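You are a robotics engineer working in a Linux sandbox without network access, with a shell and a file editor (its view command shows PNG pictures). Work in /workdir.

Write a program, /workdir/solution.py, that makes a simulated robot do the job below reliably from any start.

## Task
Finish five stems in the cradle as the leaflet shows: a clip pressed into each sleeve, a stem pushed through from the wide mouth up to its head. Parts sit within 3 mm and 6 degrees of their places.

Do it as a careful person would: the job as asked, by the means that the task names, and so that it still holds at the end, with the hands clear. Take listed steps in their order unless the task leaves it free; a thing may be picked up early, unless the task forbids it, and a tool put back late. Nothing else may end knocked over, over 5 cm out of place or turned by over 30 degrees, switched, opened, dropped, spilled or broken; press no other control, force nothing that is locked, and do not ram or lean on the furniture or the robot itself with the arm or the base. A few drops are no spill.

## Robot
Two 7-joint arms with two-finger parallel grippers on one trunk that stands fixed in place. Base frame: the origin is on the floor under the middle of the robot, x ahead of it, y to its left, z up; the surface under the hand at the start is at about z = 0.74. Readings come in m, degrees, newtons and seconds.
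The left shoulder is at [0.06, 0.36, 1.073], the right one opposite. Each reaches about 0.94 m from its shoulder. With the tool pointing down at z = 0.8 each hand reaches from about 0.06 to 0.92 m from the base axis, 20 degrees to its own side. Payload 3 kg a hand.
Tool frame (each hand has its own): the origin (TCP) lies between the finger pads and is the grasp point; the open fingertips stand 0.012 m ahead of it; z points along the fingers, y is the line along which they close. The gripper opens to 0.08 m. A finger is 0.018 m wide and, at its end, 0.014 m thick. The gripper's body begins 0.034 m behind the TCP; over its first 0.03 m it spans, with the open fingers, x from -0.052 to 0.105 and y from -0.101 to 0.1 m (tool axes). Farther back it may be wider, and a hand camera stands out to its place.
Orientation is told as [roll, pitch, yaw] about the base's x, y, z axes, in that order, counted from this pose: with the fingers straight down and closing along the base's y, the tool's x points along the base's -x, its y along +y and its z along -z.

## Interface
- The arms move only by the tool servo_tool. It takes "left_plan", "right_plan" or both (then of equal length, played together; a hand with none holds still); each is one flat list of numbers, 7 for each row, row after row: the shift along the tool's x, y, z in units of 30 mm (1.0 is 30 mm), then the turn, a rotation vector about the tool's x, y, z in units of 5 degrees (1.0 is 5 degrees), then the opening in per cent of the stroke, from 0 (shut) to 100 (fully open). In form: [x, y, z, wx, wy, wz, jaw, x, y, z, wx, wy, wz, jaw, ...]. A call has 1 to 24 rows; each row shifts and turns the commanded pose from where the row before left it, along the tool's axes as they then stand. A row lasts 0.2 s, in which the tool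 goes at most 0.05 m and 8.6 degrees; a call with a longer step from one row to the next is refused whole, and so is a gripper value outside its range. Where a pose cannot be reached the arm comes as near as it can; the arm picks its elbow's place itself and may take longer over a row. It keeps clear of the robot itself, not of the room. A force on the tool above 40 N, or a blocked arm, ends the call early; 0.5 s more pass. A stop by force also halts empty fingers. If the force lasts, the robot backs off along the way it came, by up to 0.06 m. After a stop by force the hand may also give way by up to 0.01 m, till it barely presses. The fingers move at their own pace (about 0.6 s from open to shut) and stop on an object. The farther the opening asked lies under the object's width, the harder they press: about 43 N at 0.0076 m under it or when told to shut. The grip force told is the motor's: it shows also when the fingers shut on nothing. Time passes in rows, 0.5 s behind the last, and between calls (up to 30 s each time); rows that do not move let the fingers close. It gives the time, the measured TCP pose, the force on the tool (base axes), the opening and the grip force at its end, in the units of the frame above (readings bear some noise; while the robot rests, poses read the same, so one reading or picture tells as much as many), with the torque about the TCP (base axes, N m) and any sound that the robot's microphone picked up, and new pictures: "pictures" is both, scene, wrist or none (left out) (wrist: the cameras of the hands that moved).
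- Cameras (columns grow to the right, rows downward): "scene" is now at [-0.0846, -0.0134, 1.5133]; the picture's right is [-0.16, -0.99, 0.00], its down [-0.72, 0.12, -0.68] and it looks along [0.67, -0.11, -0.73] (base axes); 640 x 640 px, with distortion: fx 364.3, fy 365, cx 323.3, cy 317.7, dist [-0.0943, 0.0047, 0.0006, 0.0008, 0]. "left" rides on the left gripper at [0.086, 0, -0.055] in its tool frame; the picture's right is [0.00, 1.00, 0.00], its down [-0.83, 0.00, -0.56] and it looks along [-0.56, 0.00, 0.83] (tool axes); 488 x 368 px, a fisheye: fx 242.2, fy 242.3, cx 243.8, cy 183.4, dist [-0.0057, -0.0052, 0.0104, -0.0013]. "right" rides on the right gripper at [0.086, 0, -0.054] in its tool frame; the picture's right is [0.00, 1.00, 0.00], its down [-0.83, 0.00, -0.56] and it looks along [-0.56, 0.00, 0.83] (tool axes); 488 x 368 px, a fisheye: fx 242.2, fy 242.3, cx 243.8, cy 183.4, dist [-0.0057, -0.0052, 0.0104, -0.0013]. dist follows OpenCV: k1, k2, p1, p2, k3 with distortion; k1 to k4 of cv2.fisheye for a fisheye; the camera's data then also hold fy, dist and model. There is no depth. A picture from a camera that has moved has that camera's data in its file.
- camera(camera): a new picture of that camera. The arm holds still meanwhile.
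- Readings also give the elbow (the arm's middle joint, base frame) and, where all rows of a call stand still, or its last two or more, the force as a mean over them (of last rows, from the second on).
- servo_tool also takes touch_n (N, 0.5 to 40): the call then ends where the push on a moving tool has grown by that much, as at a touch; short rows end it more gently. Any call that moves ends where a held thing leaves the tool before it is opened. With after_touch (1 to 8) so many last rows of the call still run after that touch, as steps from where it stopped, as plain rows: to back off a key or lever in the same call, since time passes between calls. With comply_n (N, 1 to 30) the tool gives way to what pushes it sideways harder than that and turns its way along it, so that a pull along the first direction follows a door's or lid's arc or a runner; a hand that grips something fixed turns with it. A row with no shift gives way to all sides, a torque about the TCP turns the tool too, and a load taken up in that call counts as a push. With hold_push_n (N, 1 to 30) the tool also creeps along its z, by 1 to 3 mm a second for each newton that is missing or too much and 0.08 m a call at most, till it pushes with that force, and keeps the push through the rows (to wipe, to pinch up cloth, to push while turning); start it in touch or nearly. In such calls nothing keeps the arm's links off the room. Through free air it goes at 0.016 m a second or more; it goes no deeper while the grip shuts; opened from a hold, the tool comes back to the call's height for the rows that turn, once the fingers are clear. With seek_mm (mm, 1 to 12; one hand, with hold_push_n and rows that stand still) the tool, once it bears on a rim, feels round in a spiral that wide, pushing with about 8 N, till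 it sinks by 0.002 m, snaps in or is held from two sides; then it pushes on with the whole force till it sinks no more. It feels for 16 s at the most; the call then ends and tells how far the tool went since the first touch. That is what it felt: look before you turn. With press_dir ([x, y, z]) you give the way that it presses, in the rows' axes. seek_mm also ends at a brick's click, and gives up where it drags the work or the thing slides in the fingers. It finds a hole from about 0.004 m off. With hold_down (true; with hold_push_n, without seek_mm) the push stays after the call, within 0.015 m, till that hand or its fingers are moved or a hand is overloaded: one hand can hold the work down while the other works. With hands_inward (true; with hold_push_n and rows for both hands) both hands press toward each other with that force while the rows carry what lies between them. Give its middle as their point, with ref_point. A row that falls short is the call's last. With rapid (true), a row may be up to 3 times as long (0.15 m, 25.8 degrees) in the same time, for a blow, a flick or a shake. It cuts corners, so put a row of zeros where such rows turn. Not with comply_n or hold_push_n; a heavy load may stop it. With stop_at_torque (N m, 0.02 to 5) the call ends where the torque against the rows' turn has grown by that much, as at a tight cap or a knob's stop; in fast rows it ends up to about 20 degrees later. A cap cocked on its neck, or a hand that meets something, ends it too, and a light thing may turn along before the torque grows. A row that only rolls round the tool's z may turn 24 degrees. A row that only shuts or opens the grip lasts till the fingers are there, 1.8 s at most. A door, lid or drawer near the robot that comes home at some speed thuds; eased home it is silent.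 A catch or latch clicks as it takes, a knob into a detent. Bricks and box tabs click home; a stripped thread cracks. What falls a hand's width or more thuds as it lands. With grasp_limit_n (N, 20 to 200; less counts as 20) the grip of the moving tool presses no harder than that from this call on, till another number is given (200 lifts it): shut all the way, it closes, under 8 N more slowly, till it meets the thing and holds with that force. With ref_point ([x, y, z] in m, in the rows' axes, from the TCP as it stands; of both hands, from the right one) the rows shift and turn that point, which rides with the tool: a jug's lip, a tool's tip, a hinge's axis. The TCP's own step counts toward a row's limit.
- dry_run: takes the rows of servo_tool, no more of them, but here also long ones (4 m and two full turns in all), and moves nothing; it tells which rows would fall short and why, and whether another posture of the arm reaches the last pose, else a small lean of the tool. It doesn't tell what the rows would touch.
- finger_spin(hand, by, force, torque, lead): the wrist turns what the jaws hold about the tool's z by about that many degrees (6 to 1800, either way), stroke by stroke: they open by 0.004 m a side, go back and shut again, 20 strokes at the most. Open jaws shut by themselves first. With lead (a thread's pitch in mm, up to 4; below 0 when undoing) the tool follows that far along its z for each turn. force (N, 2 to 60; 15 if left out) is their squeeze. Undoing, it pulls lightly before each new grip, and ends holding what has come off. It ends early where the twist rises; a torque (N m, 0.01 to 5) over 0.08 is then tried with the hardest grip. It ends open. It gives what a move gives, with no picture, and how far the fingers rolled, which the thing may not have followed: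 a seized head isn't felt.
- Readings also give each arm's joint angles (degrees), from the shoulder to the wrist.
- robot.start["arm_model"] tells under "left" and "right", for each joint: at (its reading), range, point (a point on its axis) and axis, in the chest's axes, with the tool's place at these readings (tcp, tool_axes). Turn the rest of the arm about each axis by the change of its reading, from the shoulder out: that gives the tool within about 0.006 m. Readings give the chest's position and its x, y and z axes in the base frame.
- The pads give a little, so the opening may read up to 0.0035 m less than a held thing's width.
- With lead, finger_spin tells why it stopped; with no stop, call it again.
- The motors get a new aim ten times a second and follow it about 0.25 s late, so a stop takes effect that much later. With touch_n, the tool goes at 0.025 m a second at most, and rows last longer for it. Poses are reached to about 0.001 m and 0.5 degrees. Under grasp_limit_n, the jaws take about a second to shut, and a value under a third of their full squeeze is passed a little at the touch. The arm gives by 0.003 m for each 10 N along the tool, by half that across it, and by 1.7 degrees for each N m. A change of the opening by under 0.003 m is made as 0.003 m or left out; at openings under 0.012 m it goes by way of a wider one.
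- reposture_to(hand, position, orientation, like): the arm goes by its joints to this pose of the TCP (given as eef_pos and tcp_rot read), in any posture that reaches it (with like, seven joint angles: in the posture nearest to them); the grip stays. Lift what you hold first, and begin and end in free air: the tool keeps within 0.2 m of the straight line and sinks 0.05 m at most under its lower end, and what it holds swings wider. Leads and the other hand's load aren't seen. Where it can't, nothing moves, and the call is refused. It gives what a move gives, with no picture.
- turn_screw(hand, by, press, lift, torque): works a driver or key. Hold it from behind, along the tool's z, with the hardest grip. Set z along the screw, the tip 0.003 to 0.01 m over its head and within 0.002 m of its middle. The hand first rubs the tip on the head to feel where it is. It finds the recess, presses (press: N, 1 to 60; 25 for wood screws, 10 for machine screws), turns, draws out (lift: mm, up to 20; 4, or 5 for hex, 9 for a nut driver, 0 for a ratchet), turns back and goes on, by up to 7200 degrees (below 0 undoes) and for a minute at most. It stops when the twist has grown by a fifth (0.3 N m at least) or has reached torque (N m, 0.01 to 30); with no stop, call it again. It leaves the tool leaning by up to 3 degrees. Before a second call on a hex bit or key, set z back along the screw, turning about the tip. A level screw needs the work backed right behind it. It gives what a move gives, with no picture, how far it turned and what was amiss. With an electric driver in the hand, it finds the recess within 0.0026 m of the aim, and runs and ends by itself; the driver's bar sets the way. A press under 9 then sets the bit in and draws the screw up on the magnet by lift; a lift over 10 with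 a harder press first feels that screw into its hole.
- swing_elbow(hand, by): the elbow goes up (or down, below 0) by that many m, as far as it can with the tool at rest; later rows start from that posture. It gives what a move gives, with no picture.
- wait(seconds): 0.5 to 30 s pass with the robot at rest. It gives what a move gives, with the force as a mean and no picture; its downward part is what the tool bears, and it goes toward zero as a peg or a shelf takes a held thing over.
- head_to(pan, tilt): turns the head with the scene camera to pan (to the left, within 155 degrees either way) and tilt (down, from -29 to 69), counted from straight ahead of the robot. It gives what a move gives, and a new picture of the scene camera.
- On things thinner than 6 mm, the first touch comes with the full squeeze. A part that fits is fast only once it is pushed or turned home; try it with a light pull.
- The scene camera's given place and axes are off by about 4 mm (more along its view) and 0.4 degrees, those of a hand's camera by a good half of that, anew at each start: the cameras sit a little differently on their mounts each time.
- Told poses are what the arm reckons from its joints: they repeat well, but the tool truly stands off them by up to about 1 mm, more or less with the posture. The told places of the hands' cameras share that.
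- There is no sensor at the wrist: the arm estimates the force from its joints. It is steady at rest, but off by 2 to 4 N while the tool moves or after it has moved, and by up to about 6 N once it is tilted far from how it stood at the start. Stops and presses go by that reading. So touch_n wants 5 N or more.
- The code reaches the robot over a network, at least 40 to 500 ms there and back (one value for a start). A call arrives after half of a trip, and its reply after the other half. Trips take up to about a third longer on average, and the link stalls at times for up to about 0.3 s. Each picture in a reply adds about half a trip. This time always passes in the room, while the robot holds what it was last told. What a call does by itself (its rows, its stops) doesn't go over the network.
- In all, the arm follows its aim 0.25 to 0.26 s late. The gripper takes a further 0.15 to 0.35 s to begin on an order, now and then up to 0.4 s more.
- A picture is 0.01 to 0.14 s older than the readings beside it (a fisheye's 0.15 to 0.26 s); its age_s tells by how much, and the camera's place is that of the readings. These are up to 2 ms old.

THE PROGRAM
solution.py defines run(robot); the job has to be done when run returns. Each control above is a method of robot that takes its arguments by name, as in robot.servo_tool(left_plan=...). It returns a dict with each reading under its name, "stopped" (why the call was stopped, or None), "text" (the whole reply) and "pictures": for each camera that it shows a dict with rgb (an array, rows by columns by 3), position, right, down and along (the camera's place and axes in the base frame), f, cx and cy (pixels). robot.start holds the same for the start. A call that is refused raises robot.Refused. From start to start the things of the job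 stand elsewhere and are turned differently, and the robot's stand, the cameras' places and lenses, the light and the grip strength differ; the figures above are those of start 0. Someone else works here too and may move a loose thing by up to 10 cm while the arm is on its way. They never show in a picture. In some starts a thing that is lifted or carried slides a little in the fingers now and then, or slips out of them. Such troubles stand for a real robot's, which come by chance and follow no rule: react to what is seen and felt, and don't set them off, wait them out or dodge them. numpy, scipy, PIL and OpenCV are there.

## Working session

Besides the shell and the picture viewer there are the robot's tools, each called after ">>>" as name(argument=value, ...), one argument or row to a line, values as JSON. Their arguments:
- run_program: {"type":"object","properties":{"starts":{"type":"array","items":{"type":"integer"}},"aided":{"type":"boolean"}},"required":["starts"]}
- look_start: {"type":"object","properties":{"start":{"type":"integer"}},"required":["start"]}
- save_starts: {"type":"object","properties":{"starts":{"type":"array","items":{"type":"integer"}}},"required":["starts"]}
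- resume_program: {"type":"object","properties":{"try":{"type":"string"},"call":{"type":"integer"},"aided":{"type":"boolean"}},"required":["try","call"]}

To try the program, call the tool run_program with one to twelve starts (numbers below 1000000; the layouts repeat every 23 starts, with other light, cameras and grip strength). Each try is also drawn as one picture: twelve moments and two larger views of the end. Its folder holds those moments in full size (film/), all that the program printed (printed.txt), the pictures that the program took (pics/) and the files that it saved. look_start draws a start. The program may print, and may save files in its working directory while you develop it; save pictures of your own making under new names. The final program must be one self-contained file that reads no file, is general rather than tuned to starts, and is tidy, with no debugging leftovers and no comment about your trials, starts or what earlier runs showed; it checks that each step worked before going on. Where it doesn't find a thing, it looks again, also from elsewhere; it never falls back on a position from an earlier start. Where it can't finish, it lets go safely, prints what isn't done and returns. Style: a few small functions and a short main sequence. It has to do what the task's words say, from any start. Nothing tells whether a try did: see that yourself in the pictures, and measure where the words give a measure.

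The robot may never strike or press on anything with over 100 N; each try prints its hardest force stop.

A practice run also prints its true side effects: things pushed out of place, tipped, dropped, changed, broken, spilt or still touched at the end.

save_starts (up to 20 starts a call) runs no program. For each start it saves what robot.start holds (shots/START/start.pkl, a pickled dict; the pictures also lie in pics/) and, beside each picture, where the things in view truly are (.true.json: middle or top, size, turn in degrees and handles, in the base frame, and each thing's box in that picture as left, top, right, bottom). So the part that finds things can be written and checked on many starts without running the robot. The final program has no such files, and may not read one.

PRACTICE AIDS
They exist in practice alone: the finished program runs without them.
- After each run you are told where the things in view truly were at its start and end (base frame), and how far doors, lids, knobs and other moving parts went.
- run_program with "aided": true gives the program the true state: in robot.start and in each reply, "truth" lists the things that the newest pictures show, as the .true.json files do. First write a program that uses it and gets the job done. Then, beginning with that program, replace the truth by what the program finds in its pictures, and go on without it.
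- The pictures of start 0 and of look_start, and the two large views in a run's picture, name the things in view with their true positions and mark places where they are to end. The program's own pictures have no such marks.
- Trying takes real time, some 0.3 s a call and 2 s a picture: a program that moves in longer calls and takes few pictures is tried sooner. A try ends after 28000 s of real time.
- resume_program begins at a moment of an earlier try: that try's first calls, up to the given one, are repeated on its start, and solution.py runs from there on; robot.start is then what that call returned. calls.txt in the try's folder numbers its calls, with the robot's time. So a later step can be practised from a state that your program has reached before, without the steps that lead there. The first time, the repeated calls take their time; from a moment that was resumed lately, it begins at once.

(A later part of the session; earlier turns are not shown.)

View /workdir/tmp/m.png

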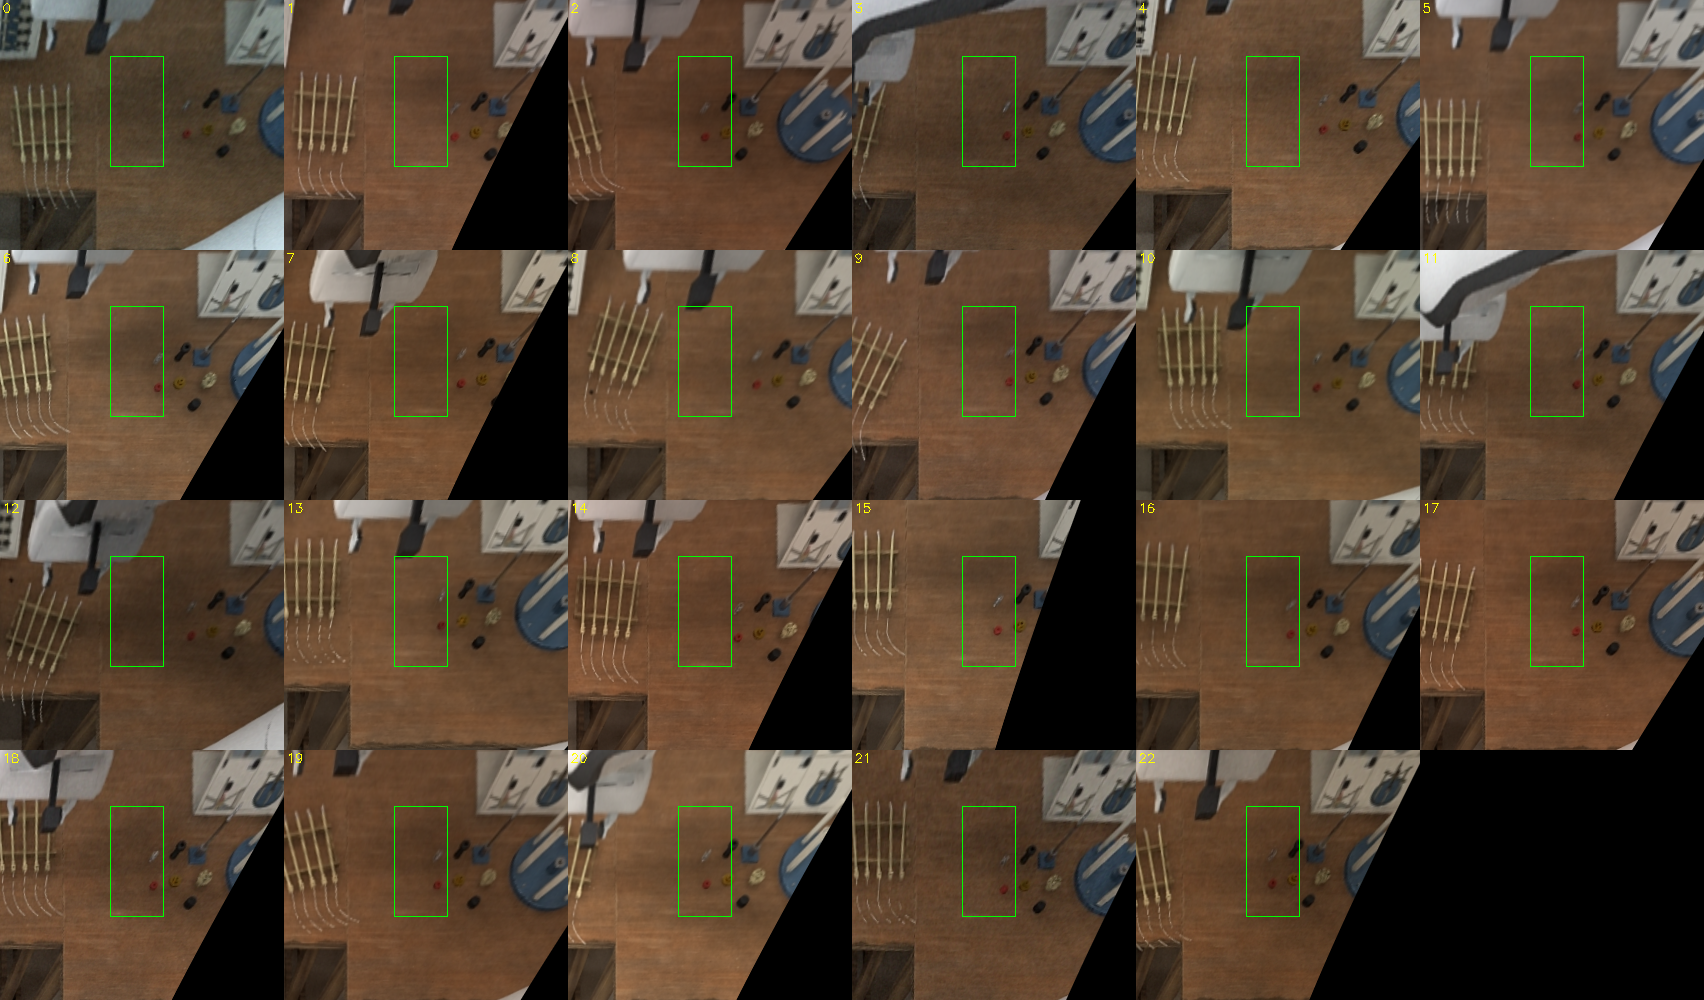

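```bash
cd /workdir && ls && wc -l src/*.py && cat build.sh && cat src/h_stems.py
```

```text
build.sh
calib_dev.py
calib_dev2.py
calib_dev3.py
dev.py
exp_head.py
geo.py
lib0.py
lib1.py
mkcp.py
mont.py
pics
runs
shots
solution.py
src
start0
sub.py
t1.py
t10.py
t11.py
t12.py
t13.py
t14.py
t15.py
t16.py
t17.py
t18.py
t19.py
t2.py
t20.py
t21.py
t22.py
t23.py
t24.py
t25.py
t26.py
t27.py
t28.py
t29.py
t3.py
t30.py
t31.py
t4.py
t5.py
t6.py
t7.py
t8.py
t9.py
t_cal.py
tmp
tv.py
up.py
   118 src/a_geometry.py
   136 src/b_vision.py
   127 src/base.py
   127 src/base_old.py
   294 src/c_find.py
   119 src/d_arms.py
   214 src/e_plan.py
   110 src/f_job.py
   165 src/g_steps.py
   300 src/h_stems.py
    40 src/i_main.py
    45 src/survey_exp.py
    17 src/x1.py
    14 src/x2.py
    11 src/x3.py
    19 src/x4.py
    35 src/x5.py
   133 src/z_dev.py
  2024 total
#!/bin/bash
# build.sh [dev files...]
cd /workdir; cat src/a_geometry.py src/b_vision.py src/c_find.py src/d_arms.py src/e_plan.py src/f_job.py $(ls src/g_*.py src/h_*.py src/i_*.py 2>/dev/null) "$@" > solution.py; python -c "import solution" && wc -l solution.py


# ---------------------------------------------------------------- stems

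MOUTH, ALONG = np.array([-34.0, 0, 0]), np.array([1.0, 0, 0])
HEAD, HINGE, READY = np.zeros(3), 203 * ALONG, 228
STEM_LEVELS = (REST_HEIGHT, TABLE + 4)
NUDGES = [(0, -1.5), (0, 1.5), (1.5, 0), (-1.5, 0), (0, -3), (0, 3), (2, -2), (-2, -2), (2, 2), (-2, 2)]


def look_at_stem(rig, hand, stem, along, sides):
    """A picture of a place on a stem, with the camera so far to one of its sides."""
    view = rig.look_at(stem.at([along, 0, 0]), grid((0, 45, 90), sides, (135, 160)) @ turn('z', stem.yaw).T, [hand])
    if not view:
        raise Mishap
    return view


def meet(view, point, origin, normal):
    """Where the camera's ray through the point meets a plane."""
    return view.place + (point - view.place) * ((origin - view.place) @ normal) / ((point - view.place) @ normal)


def triangulate(above, side, shaft, point):
    """Where a point of a stem is that one view shows: the other view's line of the shaft tells its height."""
    line = side.fit(shaft, [0, 15, 7], side.unlike_stem)
    if line.score < 0.3:
        raise Mishap
    return meet(above, point, side.place, np.cross(line.p - side.place, heading(line.yaw)))


def plan_stem(rig, stem, sleeve, doubt):
    """The best grasp. Its goal is home, unless the arm's reach makes the hand let go short of that."""
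    room = Room(rig.bench.heights(stem), doubt)
    stages = [(STEM_GRASPS, stem)] + [(STEM_HOLDS, stem_in(sleeve, short, -3)) for short in range(235, 110, -15)]
    home = room.cheapest([rig.right], stem, *stages, (STEM_HOLDS, stem_in(sleeve, 12)), (STEM_HOLDS, stem_in(sleeve, 0, 14)))
    goal = stem_in(sleeve, 0, -0.5 - home.end[1][2] / 14)
    moves = [replace(home, goal=goal, end=(home.end[0] + goal.p - home.goal.p, home.end[1]))]
    for short in (30, 45, 60, 75, 90, 105):
        move = room.cheapest([rig.right], stem, *stages, (STEM_HOLDS, stem_in(sleeve, short, -1.5)))
        moves.append(replace(move, cost=move.cost + 6 + (short / 70) ** 4))
    return min(moves, key=cost_of)


def in_lane(bench):
    """The loose stems that the cord of another would be dragged over on its way into the cradle."""
    return [stem for stem in bench.loose('stem') if bench.cradle.local(stem.at([HEAD, HINGE]))[:, 1].max() > -415]


def next_stem(bench, stems, doubt):
    """While the lane has to be cleared, the outermost stem in it; else the innermost of all."""
    lane = [stem for stem in in_lane(bench) if stem in stems] * (len(in_lane(bench)) > 1)
    return max(lane or stems, key=lambda stem: stem.at(HINGE / 2)[1] * (-1 if lane else 1) + 60 * doubt * np.random.random())


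def choose_stem(rig, doubt):
    """Looks afresh at the stem that is next, from above and from a side; gives it as it lies, and its roll."""
    bench = rig.bench
    middle = next_stem(bench, bench.loose('stem'), doubt).at([70, 0, 0])
    above = rig.look_down(middle + np.random.uniform(-15, 15, 3) * doubt, [200, 230, 260], [rig.right])
    seen = bench.stems(above, 0.5 - 0.04 * doubt) if above else []
    bench.things = [thing for thing in bench.things if thing.kind != 'stem' or apart(thing.at([70, 0, 0]), middle) > 20]
    bench.note(seen)
    seen = [stem for stem in seen if stem in bench.things and apart(stem.at([70, 0, 0]), middle) < 125]
    if not seen:
        return None, 0
    stem = next_stem(bench, seen, doubt)
    side = look_at_stem(rig, rig.right, stem, 30, (-115, 115))
    stem.p = triangulate(above, side, Thing('shaft', stem.at([88, 0, 0]), stem.yaw), stem.p)
    seen = fit_stem(side, fit_stem(side, stem, [14, 0, 0]), [2, 2, 1])
    height = next((height for height in STEM_LEVELS if abs(height - stem.p[2]) < 2.8), stem.p[2])
    stem.p = np.r_[stem.at([stem.local(seen.p)[0], 0, 0])[:2], height]
    return (stem, roll_of(above, stem) and roll_of(side, seen)) if seen.score > 0.3 else (None, 0)


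def set_aside(rig, stem, doubt):
    """Lays a stem on the table beyond the lane, its cord trailed out behind it; True if that was done."""
    hand, heights = rig.right, rig.bench.heights(stem)
    places = [Thing('stem', rig.bench.cradle.at([-110, y, 4.8]), rig.bench.cradle.yaw) for y in range(-540, -399, 35)]
    ground = level(np.arange(-15, 230, 3), np.arange(-21, 22, 3), 0)
    place = min(places, key=lambda place: (heights[cell_of(place.at(ground))] > TABLE).sum())
    move = Room(heights, doubt).cheapest([hand], stem, (STEM_CARRIES, stem), (STEM_CARRIES, place))
    if move.cost == np.inf or not take(rig, move):
        return False
    p, angles = pose_on(place, move.grasp)
    angles[0] = hand.reach(p, angles)[1]
    way = [(np.r_[p[:2], hand.aim[2]] - behind * heading(place.yaw), angles) for behind in (120, 0)]
    done = hand.follow(way, step=20, swing=4, rest=1) and hand.holds()
    if done:
        hand.lower(p)
        hand.grip(move.grasp.opening)
    hand.rise(25, step=10)
    rig.bench.note([place if done else replace(stem, p=stem.p + (hand.p - move.start[0]) * [1, 1, 0])])
    return done


def roll_stem(rig, stem, rolled):
    """Rolls a stem towards its freer side under the shut fingers' tip, till it next lies flat."""
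    level_tip = PRESSES[PRESSES.cost == 0]
    others = [stem.local(other.p)[1] for other in rig.bench.loose('stem') if other is not stem]
    travel = 5.5 * (4 - rolled if min(others, key=abs, default=2 - rolled) < 0 else -(rolled or 4))
    stages = [(level_tip, replace(stem, p=stem.at([85, aside, 2.5]))) for aside in (-travel / 4, travel * 3 / 4)]
    move = Room(rig.bench.heights(stem)).cheapest([rig.right], stem, *stages)
    if move.cost < np.inf:
        drag(rig, replace(move, goal=stem))


def take_flat(rig, move):
    """Takes a stem by its head. One that the jaws feel to stand on edge is put down again and rolled over."""
    if not take(rig, move):
        return False
    if abs(move.hand.gap - 10.3) < 1.3:
        return True
    move.hand.lower(move.start[0])
    move.hand.let_go()
    rig.bench.note([move.part])
    roll_stem(rig, move.part, 2)
    return False


def fetch_stem(rig, sleeve):
    """Clears the lane of all other stems, and gets one into the right hand with its head flat between the jaws."""
    bench, doubt = rig.bench, 0
    for _ in range(20):
        if not bench.loose('stem'):
            spots = bench.cradle.at(grid((-110, 40), (-470, -270, -70), [0])) + np.random.uniform(-30, 30, 3)
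            rig.note_all(filter(None, [rig.look_down(spot, [220, 260]) for spot in spots]))
            continue
        stem, rolled = choose_stem(rig, doubt)
        if stem:
            move, crowded = plan_stem(rig, stem, sleeve, doubt), set(in_lane(bench)) - {stem}
            if crowded or move.cost == np.inf or stem.p[2] not in STEM_LEVELS:
                doubt *= not set_aside(rig, stem, doubt)
            elif rolled:
                roll_stem(rig, stem, rolled)
            elif take_flat(rig, move):
                return move
        doubt = min(doubt + 0.25, 2)
    raise Unfinished('no stem could be taken')


def swing_stem(hand, p, angles):
    """Swings the held stem round just above the table, its tip on a straight way, and trails its cord out on the way to p."""
    turned, height = np.r_[hand.reach(p, angles)[1], angles[1:]], max(p[2], hand.aim[2]) + 18
    ends = [q + HINGE[0] * heading(a[0]) for q, a in ((hand.aim, hand.angles), (p - 60 * heading(angles[0]), turned))]
    way = [(np.r_[hinge[:2], height] - HINGE[0] * heading(between[0]), between)
           for hinge, between in zip(np.linspace(*ends, 8), np.linspace(hand.angles, turned, 8))]
    return hand.follow(way + [(np.r_[p[:2], height], turned)], step=22, swing=4.5, rest=1) and hand.holds() and hand.lower(p)


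def sight_tip(rig, move, sleeve):
    """Looks at the stem that is held ready with the other hand's camera: its tip's hinge and end, as they stand to the sleeve."""
    ready = stem_in(sleeve, READY)
    above, side = [look_at_stem(rig, rig.left, ready, 200, sides) for sides in ((0, -20, 20), (-115, 115))]
    line = above.fit(Thing('shaft', ready.at([140, 0, 0]), ready.yaw), [0, 15, 5], above.unlike_stem)
    tip, landmark = fit_tip(above, line), above.fit(sleeve, [3, 3, 0])
    hinge, felt = triangulate(above, side, line, tip.p), move.carried(HINGE)
    if min(line.score, tip.score, landmark.score) < 0.3 or np.linalg.norm(hinge - ready.at(HINGE)) > 28:
        raise Mishap
    if abs(hinge[2] - felt[2]) < 3.5:
        hinge = meet(above, tip.p, (hinge + 2 * felt) / 3, UP)
    end = meet(above, tip.at([22, 0, 0]), hinge, turn('ZX', [ready.yaw, move.end[1][2]])[:, 2])
    return hinge + sleeve.p - landmark.p, end + sleeve.p - landmark.p


def steady(rig, sleeve):
    """Holds a sleeve down in its seat with the left hand's fingertip, clear of the right hand's lane."""
    hand, heights = rig.left, rig.bench.heights()
    paint(heights, sleeve.at(grid((-400, -100), (-130, 130), [400])))
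    move = Room(heights).cheapest([hand], sleeve, (PRESSES, replace(sleeve, p=sleeve.at([2, 0, 19]))))
    p, angles = move.start
    if move.cost == np.inf or not rig.travel(hand, p, angles, jaw=0):
        return rig.park(hand)
    if hand.lower(p - 7 * UP):
        hand.rise(-3.5, step=1.5)


def feed(hand, sleeve, to_hand):
    """Feeds the shaft's blunt end through the bore; where it catches, it is tried a little to each side."""
    for aside, higher in [(0, 0)] + NUDGES:
        depth = sleeve.local(hand.p - to_hand)[0]
        if depth < MOUTH[0] - 4 and (aside or higher):
            return False
        if aside or higher:
            hand.go(hand.aim - 4 * heading(sleeve.yaw), step=4)
            hand.settle(sleeve.at([depth - 4, aside, higher]) + to_hand, 0.5)
        if hand.go(sleeve.at([40, aside, higher]) + to_hand + hand.aim - hand.p, step=2.2, touch_n=7):
            return True
    return False


def enter(move, sleeve, hinge, end):
    """Lines the held stem up with the sleeve, leads its hinged tip into the mouth and on through the bore; False if it misses."""
    hand = move.hand
    straighten = Rotation.align_vectors([heading(sleeve.yaw)], [hinge - move.carried(HEAD)])[0].as_matrix()
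    angles, to_hand = angles_of(straighten @ attitude(hand.angles), hand.angles[0]), straighten @ (hand.p - hinge)
    bent = unit(straighten @ (end - hinge)) @ turn('z', sleeve.yaw)
    way = to_hand + sleeve.at(MOUTH - [30 * bent, 18 * bent, 16 * unit(bent + ALONG), 11 * ALONG, 6 * ALONG])
    hand.go(way[0], angles, step=5)
    hand.settle(way[0], 0.6)
    if not hand.follow([(p + hand.aim - hand.p, angles) for p in way[1:]], step=2.5, rest=1, touch_n=7):
        return False
    hand.settle(way[-1], 0.6)
    return feed(hand, sleeve, to_hand)


def thread(rig, move, sleeve, start):
    """Gets the held stem's tip through the sleeve, which the other hand holds meanwhile."""
    for _ in range(3):
        hinge, end = sight_tip(rig, move, sleeve)
        steady(rig, sleeve)
        through = enter(move, sleeve, hinge, end)
        again = not through and move.hand.go(start, step=8, rest=1) and move.hand.holds()
        rig.left.rise(20, step=10)
        if through:
            return rig.park(rig.left)
        if not again:
            break
    raise Mishap


def push_on(move, sleeve):
    """Pushes a threaded stem to its goal. It rides a little low, lest it lift the sleeve off its seat."""
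    hand, forward = move.hand, heading(sleeve.yaw)
    near = move.goal.p - 14 * forward + hand.p - move.carried(HEAD)
    if not hand.go(near + hand.aim - hand.p - 0.5 * UP, touch_n=7) and apart(hand.p, near) > 20:
        raise Mishap
    hand.settle(near, 0.6)
    hand.go(hand.aim + 17 * forward, step=2, touch_n=7)


def sight_head(rig, sleeve, short):
    """The stem that is in a sleeve, how far its head still is from the mouth, and whether it lies flat."""
    for heights in ([120, 150, 190], [190, 230]):
        if view := rig.look_down(stem_in(sleeve, short).at([15, 0, 0]), heights):
            seen, stem = view.fit(sleeve, [3, 3, 2]), stem_in(sleeve, short)
            for reach in ([20, 2, 0], [2, 2, 1]):
                stem = fit_stem(view, stem, reach, seen)
            if min(stem.score, seen.score) > 0.4 and apart(seen.p, sleeve.p) < 3.5:
                return stem, -stem_in(seen).local(stem.p)[0], roll_of(view, stem) == 0
    raise Unfinished('a stem is not seen to lie in its sleeve')


def push_home(rig, sleeve, stem):
    """Pushes the stem on with a fingertip, till its head is felt to meet the sleeve."""
    behind = replace(stem, p=stem.at([-6, 0, 0]))
    move = Room(rig.bench.heights()).cheapest([rig.right, rig.left], stem, (PUSHES, behind), (PUSHES, stem_in(sleeve, 3)))
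    hand, (p, angles) = move.hand, move.start
    if move.cost < np.inf and rig.travel(hand, p, angles, jaw=0) and hand.lower(p):
        hand.go(hand.aim + move.end[0] - p + 7 * heading(sleeve.yaw), touch_n=6)
        hand.go(hand.p - 3 * heading(sleeve.yaw))
        hand.rise(25, step=10)


def put_back(rig, move, start):
    """Draws a held stem out of the sleeve, and lays it where it was taken."""
    hand = move.hand
    rig.park(rig.left)
    if hand.holds():
        hand.go(np.r_[start[:2], hand.aim[2]], step=8)
        swing_stem(hand, *move.start)
    hand.let_go()
    rig.bench.note([move.part])


def release_stem(rig, move, sleeve):
    """Lets go of a threaded stem; gives it as it lies and how short it is. If it has rolled over, it is gripped again."""
    hand, p, angles, head = move.hand, move.hand.p, move.hand.angles, move.carried(HEAD)
    hand.grip(17)
    hand.go(hand.aim - 25 * hand.axes[:, 2], step=8)
    stem, short, flat = sight_head(rig, sleeve, -stem_in(sleeve).local(head)[0])
    if not flat:
        p = p - stem.local(head)[0] * heading(sleeve.yaw)
        if rig.travel(hand, p, angles, jaw=19) and hand.lower(p):
            hand.grip(0)
        raise Mishap
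    return stem, short


def insert_stem(rig, stations):
    """Pushes a stem through the sleeve of the first of these stations, till its head is seen to be home."""
    sleeve = stations[0].sleeve
    move = fetch_stem(rig, sleeve)
    start = move.end[0] + stem_in(sleeve, READY).p - move.goal.p
    try:
        if not swing_stem(move.hand, start, move.end[1]):
            raise Mishap
        thread(rig, move, sleeve, start)
        push_on(move, sleeve)
        stem, short = release_stem(rig, move, sleeve)
    except Mishap:
        put_back(rig, move, start)
        raise
    for _ in range(3):
        if short > 1.8:
            push_home(rig, sleeve, stem)
            stem, short, _ = sight_head(rig, sleeve, 0)
    if short > 2.5:
        raise Unfinished('a stem does not go home')
    stations[0].stem = True
```

```bash
cd /workdir && cat src/a_geometry.py src/b_vision.py src/i_main.py
```

```text
import contextlib
import itertools
from dataclasses import dataclass, replace

import cv2
import numpy as np
from scipy.ndimage import distance_transform_edt, maximum_filter, minimum_filter
from scipy.spatial.transform import Rotation

UP = np.array([0.0, 0.0, 1.0])
FINGERS_DOWN = np.diag([-1.0, 1.0, -1.0])
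TABLE = 740.0


# ---------------------------------------------------------------- geometry

def turn(axes, angles):
    return Rotation.from_euler(axes, angles, degrees=True).as_matrix()


def attitude(angles):
    """Tool axes for (yaw, lean, roll). A positive lean raises the camera's side of the hand."""
    return turn('ZXY', np.asarray(angles, float)[..., [0, 2, 1]]) @ FINGERS_DOWN


def angles_of(axes, rough_yaw):
    yaw, roll, lean = Rotation.from_matrix(axes @ FINGERS_DOWN).as_euler('ZXY', degrees=True)
    return np.array([rough_yaw + wrap(yaw - rough_yaw), lean, roll])


def unit(vector):
    return vector / np.linalg.norm(vector, axis=-1, keepdims=True)


def wrap(angle):
    return (angle + 180) % 360 - 180


def bearing(vector):
    return np.degrees(np.arctan2(vector[..., 1], vector[..., 0]))


def heading(yaw):
    return np.stack([np.cos(np.radians(yaw)), np.sin(np.radians(yaw)), np.zeros_like(yaw)], axis=-1)


def apart(a, b):
    """The distance between places as seen from above."""
    return np.linalg.norm(np.subtract(a, b)[..., :2], axis=-1)


def grid(*ranges):
    """Every combination of the values, one in each row."""
    return np.array(list(itertools.product(*ranges)), float)


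def rod(start, end, radius):
    """The corners of a cylinder along x."""
    ring = [heading(a)[:2] * radius for a in range(0, 360, 20)]
    return np.array([[x, y, z] for x in (start, end) for y, z in ring])


@dataclass(eq=False)
class Thing:
    """A part or fixture: where its origin is, and where its x axis points."""
    kind: str
    p: np.ndarray
    yaw: float
    score: float = 0.0

    def at(self, points):
        return self.p + np.asarray(points, float) @ turn('z', self.yaw).T

    def local(self, points):
        return (points - self.p) @ turn('z', self.yaw)


# ---------------------------------------------------------------- the parts and the cradle

SHAPES = {
    'sleeve': [rod(-34, -8, 8), rod(-8, 34, 7.4), grid((-5.5, 9.5), (-5.5, 5.5), (0, 8.5))]
              + [grid((x - 0.9, x + 0.9), (-11.5, 11.5), (-1.5, 0.5)) for x in (-8.4, 10.6, 15.2)],
    'clip': [grid((-5.8, 5.8), (-3.8, 3.8), (-2.5, 2.5))],
    'clip face down': [grid((-5.8, 5.8), (-3.8, 3.8), (-2.5, 2.5))],
    'clip on its side': [grid((-5.8, 5.8), (-2.5, 2.5), (-3.8, 3.8))],
    'stem': [grid((0, 15), (-5.75, 5.75), (-4, 4)), rod(15, 26, 4), rod(26, 203, 3.25)],
    'shaft': [rod(-60, 60, 3.25)],
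    'tip': [rod(0, 9, 2.7), rod(9, 15, 1.6), rod(15, 22, 2.5)],
    'bar': [grid((-90, 90), (-18, 18), (0, 4)), grid((-90, 90), (-5, 5), (0, 12))],
}
STRIP = (38.0, 112.5)
CRADLE_BLOCKS = [((-116, 116), (-41, 149), 8), ((-113, 113), (-38, 38), 30), ((-113, 113), (112.5, 132), 27),
                 ((-107, 107), (-33, -22), 38), ((-107, 107), (22, 33), 38)]
SEAT_HEIGHT, REST_HEIGHT = TABLE + 35.5, TABLE + 15
MAP_X, MAP_Y = np.arange(400, 1060), np.arange(-660, 700)


def pocket_of(sleeve):
    return Thing('clip', sleeve.at([1.9, 0, 10]), sleeve.yaw)


def stem_in(sleeve, short=0, higher=0):
    """A stem on a sleeve's axis, short of home by so much."""
    return Thing('stem', sleeve.at([-49.5 - short, 0, higher]), sleeve.yaw)


@dataclass(eq=False)
class Station:
    """A seat of the cradle, and what has been put together in it."""
    seat: Thing
    sleeve: Thing = None
    clip: bool = False
    stem: bool = False

    def parts(self):
        if not self.sleeve:
            return []
        return [self.sleeve] + [pocket_of(self.sleeve)] * self.clip + [stem_in(self.sleeve)] * self.stem


# ---------------------------------------------------------------- pictures

PAD_BIAS = np.array([3.05, -0.03, -2.01])


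def finger_solids(gap):
    """Pads and links of both fingers, in the tool's axes."""
    sections = [(12, 0, 14), (-6, 0, 15), (-20, 12, 28), (-34, 12, 28)]
    rings = [grid((-9, 9), (gap / 2 + inner, gap / 2 + outer), [z]) for z, inner, outer in sections]
    return [np.vstack(pair) * [1, side, 1] for pair in zip(rings, rings[1:]) for side in (1, -1)]


def sample(image, pixels):
    flat = np.asarray(pixels, np.float32).reshape(-1, pixels.shape[-2], 2)
    values = cv2.remap(image, flat, None, cv2.INTER_LINEAR, borderMode=cv2.BORDER_REPLICATE)
    return values.reshape(pixels.shape[:-1] + image.shape[2:])


def blur(image, sigma):
    return cv2.GaussianBlur(image, (0, 0), sigma)


def camera_pose(picture):
    return np.array(picture['position']) * 1000, np.array([picture[key] for key in ('right', 'down', 'along')])


class View:
    """A hand camera's picture, with the pose of the hand that took it."""

    def __init__(self, picture, hand):
        self.picture, self.hand = picture, hand
        given_place, self.axes = camera_pose(picture)
        self.tool_axes, self.gap = self.axes.T @ hand.camera_axes, hand.gap
        self.tcp = given_place - self.tool_axes @ hand.camera_place
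        self.place = given_place + self.tool_axes @ hand.camera_offset
        self.focal = np.array([picture['f'], picture['fy']])
        self.centre = np.array([picture['cx'], picture['cy']])
        self.lens = np.r_[picture['dist'][::-1], 1.0]
        self.colour = np.log(blur(picture['rgb'].astype(np.float32), 0.5) + 10)
        self.light = self.colour.max(axis=2)
        self.warmth = self.colour[..., 0] - self.colour[..., 2]
        self.unblack = self.light + 0.6 * np.abs(self.warmth - 0.1)
        self.unlike_stem = -self.colour[..., 1]
        self.free = self.free_of_hand()

    def project(self, points):
        d = (points - self.place) @ self.axes.T
        radius = np.hypot(d[..., 0], d[..., 1]) + 1e-9
        angle = np.arctan2(radius, d[..., 2])
        scale = angle * np.polyval(self.lens, angle ** 2) / radius
        return d[..., :2] * scale[..., None] * self.focal + self.centre

    def from_tool(self, points):
        return self.tcp + points @ self.tool_axes.T

    def free_of_hand(self):
        mask = np.zeros(self.light.shape, np.uint8)
        cv2.circle(mask, self.centre.astype(int).tolist(), int(self.focal[0]), 1, -1)
        mask[[0, -1]] = 0
        body = [grid((-21, 21), (y, y + 20), (-34, -60)) for y in range(-100, 100, 20)]
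        for solid in finger_solids(self.gap) + body:
            hull = cv2.convexHull(self.project(self.from_tool(solid)).round().astype(np.int32))
            cv2.fillConvexPoly(mask, hull, 0)
        return cv2.erode(mask, np.ones((3, 3)))

    def shows(self, points):
        return sample(self.free, self.project(points)) > 0

    def outline(self, solids, spacing):
        """Visible points on the outline of convex solids, and the outward normals in the picture."""
        pixels = [self.project(solid).astype(np.float32) for solid in solids]
        hulls = [cv2.convexHull(corners, returnPoints=False).ravel() for corners in pixels]
        points, normals = [], []
        for solid, corners, hull in zip(solids, pixels, hulls):
            for a, b in zip(hull, np.roll(hull, -1)):
                count = max(round(np.linalg.norm(solid[b] - solid[a]) / spacing), 1)
                along = corners[b] - corners[a]
                if np.linalg.norm(along) > 0.8:
                    points += list(solid[a] + np.outer((np.arange(count) + 0.5) / count, solid[b] - solid[a]))
                    normals += [np.array([along[1], -along[0]]) / np.linalg.norm(along)] * count
        points, normals = np.array(points), np.array(normals)
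        beside = self.project(points) + normals
        keep = self.shows(points)
        for corners, hull in zip(pixels, hulls):
            keep &= [cv2.pointPolygonTest(corners[hull], pixel, False) < 0 for pixel in beside.tolist()]
        return points[keep], normals[keep]

    def align(self, image, points, normals, motions, reach):
        """How far along each motion the edges fit the image's outward rises best, and how well."""
        if len(points) < 6:
            return np.zeros(len(motions)), 0.0
        motions = np.array([np.broadcast_to(motion, points.shape) for motion in motions])
        per_pixel = 1 / np.linalg.norm(self.project(points + motions) - self.project(points), axis=2).mean(axis=1)
        counts = np.ceil(np.divide(reach, 1.5 * per_pixel))
        stages = [(grid(*[np.arange(-n, n + 1) for n in counts]) * 1.5, 1.2, 1.8)]
        stages += [(grid(*[range(-2, 3) if n else [0] for n in counts]) * step, 0.6, 1.1) for step in (0.6, 0.25, 0.1)]
        best = np.zeros(len(motions))
        for steps, sigma, width in stages:
            trials, smooth = best + steps * per_pixel, blur(image, sigma)
            pixels = self.project(points + np.tensordot(trials, motions, 1))
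            rise = sample(smooth, pixels + normals * width) - sample(smooth, pixels - normals * width)
            scores = np.tanh(rise / 0.6).mean(axis=1)
            best = trials[scores.argmax()]
        return best, scores.max()

    def slide(self, image, thing, points, normals, reach):
        """The thing, shifted and turned on its level to where its edges fit best."""
        motions = [heading(thing.yaw), heading(thing.yaw + 90), np.cross(UP, points - thing.p) * np.pi / 180]
        (x, y, spin), score = self.align(image, points, normals, motions, reach)
        return replace(thing, p=thing.at([x, y, 0]), yaw=wrap(thing.yaw + spin), score=score)

    def fit(self, thing, reach, image=None):
        """Fits the outline of a thing that is lower in the image than its ground: by default, blacker."""
        solids = [thing.at(solid) for solid in SHAPES[thing.kind]]
        return self.slide(self.unblack if image is None else image, thing, *self.outline(solids, 1.0), reach)


def camera_offset(view):
    """How far the camera sits from its given place, from the edges of the open pads."""
    points, outward = [], []
    for side in (1, -1):
        edges = [((8, 8.1, -5), (7.9, 8.1, 9.9), (0, 1, 0)), ((-8, 6.9, -5), (8, 6.7, -5), (0, 1, 0)),
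                 ((-8, 1, -5), (-8, 6.9, -5), (0, 0, -1)), ((7.9, 2, 9.9), (7.9, 8.1, 9.9), (0, 0, 1))]
        for start, end, away in edges:
            line = (np.linspace(start, end, 16)[2:-2] + [0, view.gap / 2, 0]) * [1, side, 1]
            pixels = view.project(view.from_tool(line))
            normal = np.gradient(pixels, axis=0)[:, ::-1] * [1, -1]
            beyond = view.project(view.from_tool(line + np.multiply(away, [1, side, 1]) * 0.1)) - pixels
            normal *= np.sign((normal * beyond).sum(axis=1, keepdims=True))
            points.append(line + PAD_BIAS)
            outward.append(normal / np.linalg.norm(normal, axis=1, keepdims=True))
    shift, score = view.align(view.light, view.from_tool(np.vstack(points)), np.vstack(outward),
                              view.tool_axes.T, [7, 6, 7])
    return -shift, score


# ---------------------------------------------------------------- the job

STEPS = {'sleeve': seat_sleeve, 'clip': press_clip, 'stem': insert_stem}


def missing(bench):
    """For each kind of part that is not yet in everywhere, in the leaflet's order: the stations that lack it."""
    lacking = {kind: [station for station in bench.stations if not getattr(station, kind)] for kind in STEPS}
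    return {kind: stations for kind, stations in lacking.items() if stations}


def assemble(rig):
    mishaps = 0
    while todo := missing(rig.bench):
        kind = next(iter(todo))
        try:
            STEPS[kind](rig, todo[kind])
            if kind == 'clip' and kind not in missing(rig.bench):
                check_sleeves(rig)
        except Mishap:
            mishaps += 1
            if mishaps > 15:
                raise Unfinished(f'the {kind} step keeps going wrong')
            recover(rig)


def run(robot):
    rig = Rig(robot)
    try:
        rig.survey()
        assemble(rig)
    except Unfinished as trouble:
        undone = ', '.join(f'{len(stations)} {kind}(s)' for kind, stations in missing(rig.bench).items())
        print(f'Not finished: {trouble}. Not in place: {undone or "all parts"}.')
    for hand in sorted(rig.hands, key=lambda hand: hand.p[2]):
        if hand.holds():
            lay_down(rig, hand)
        rig.park(hand)
```

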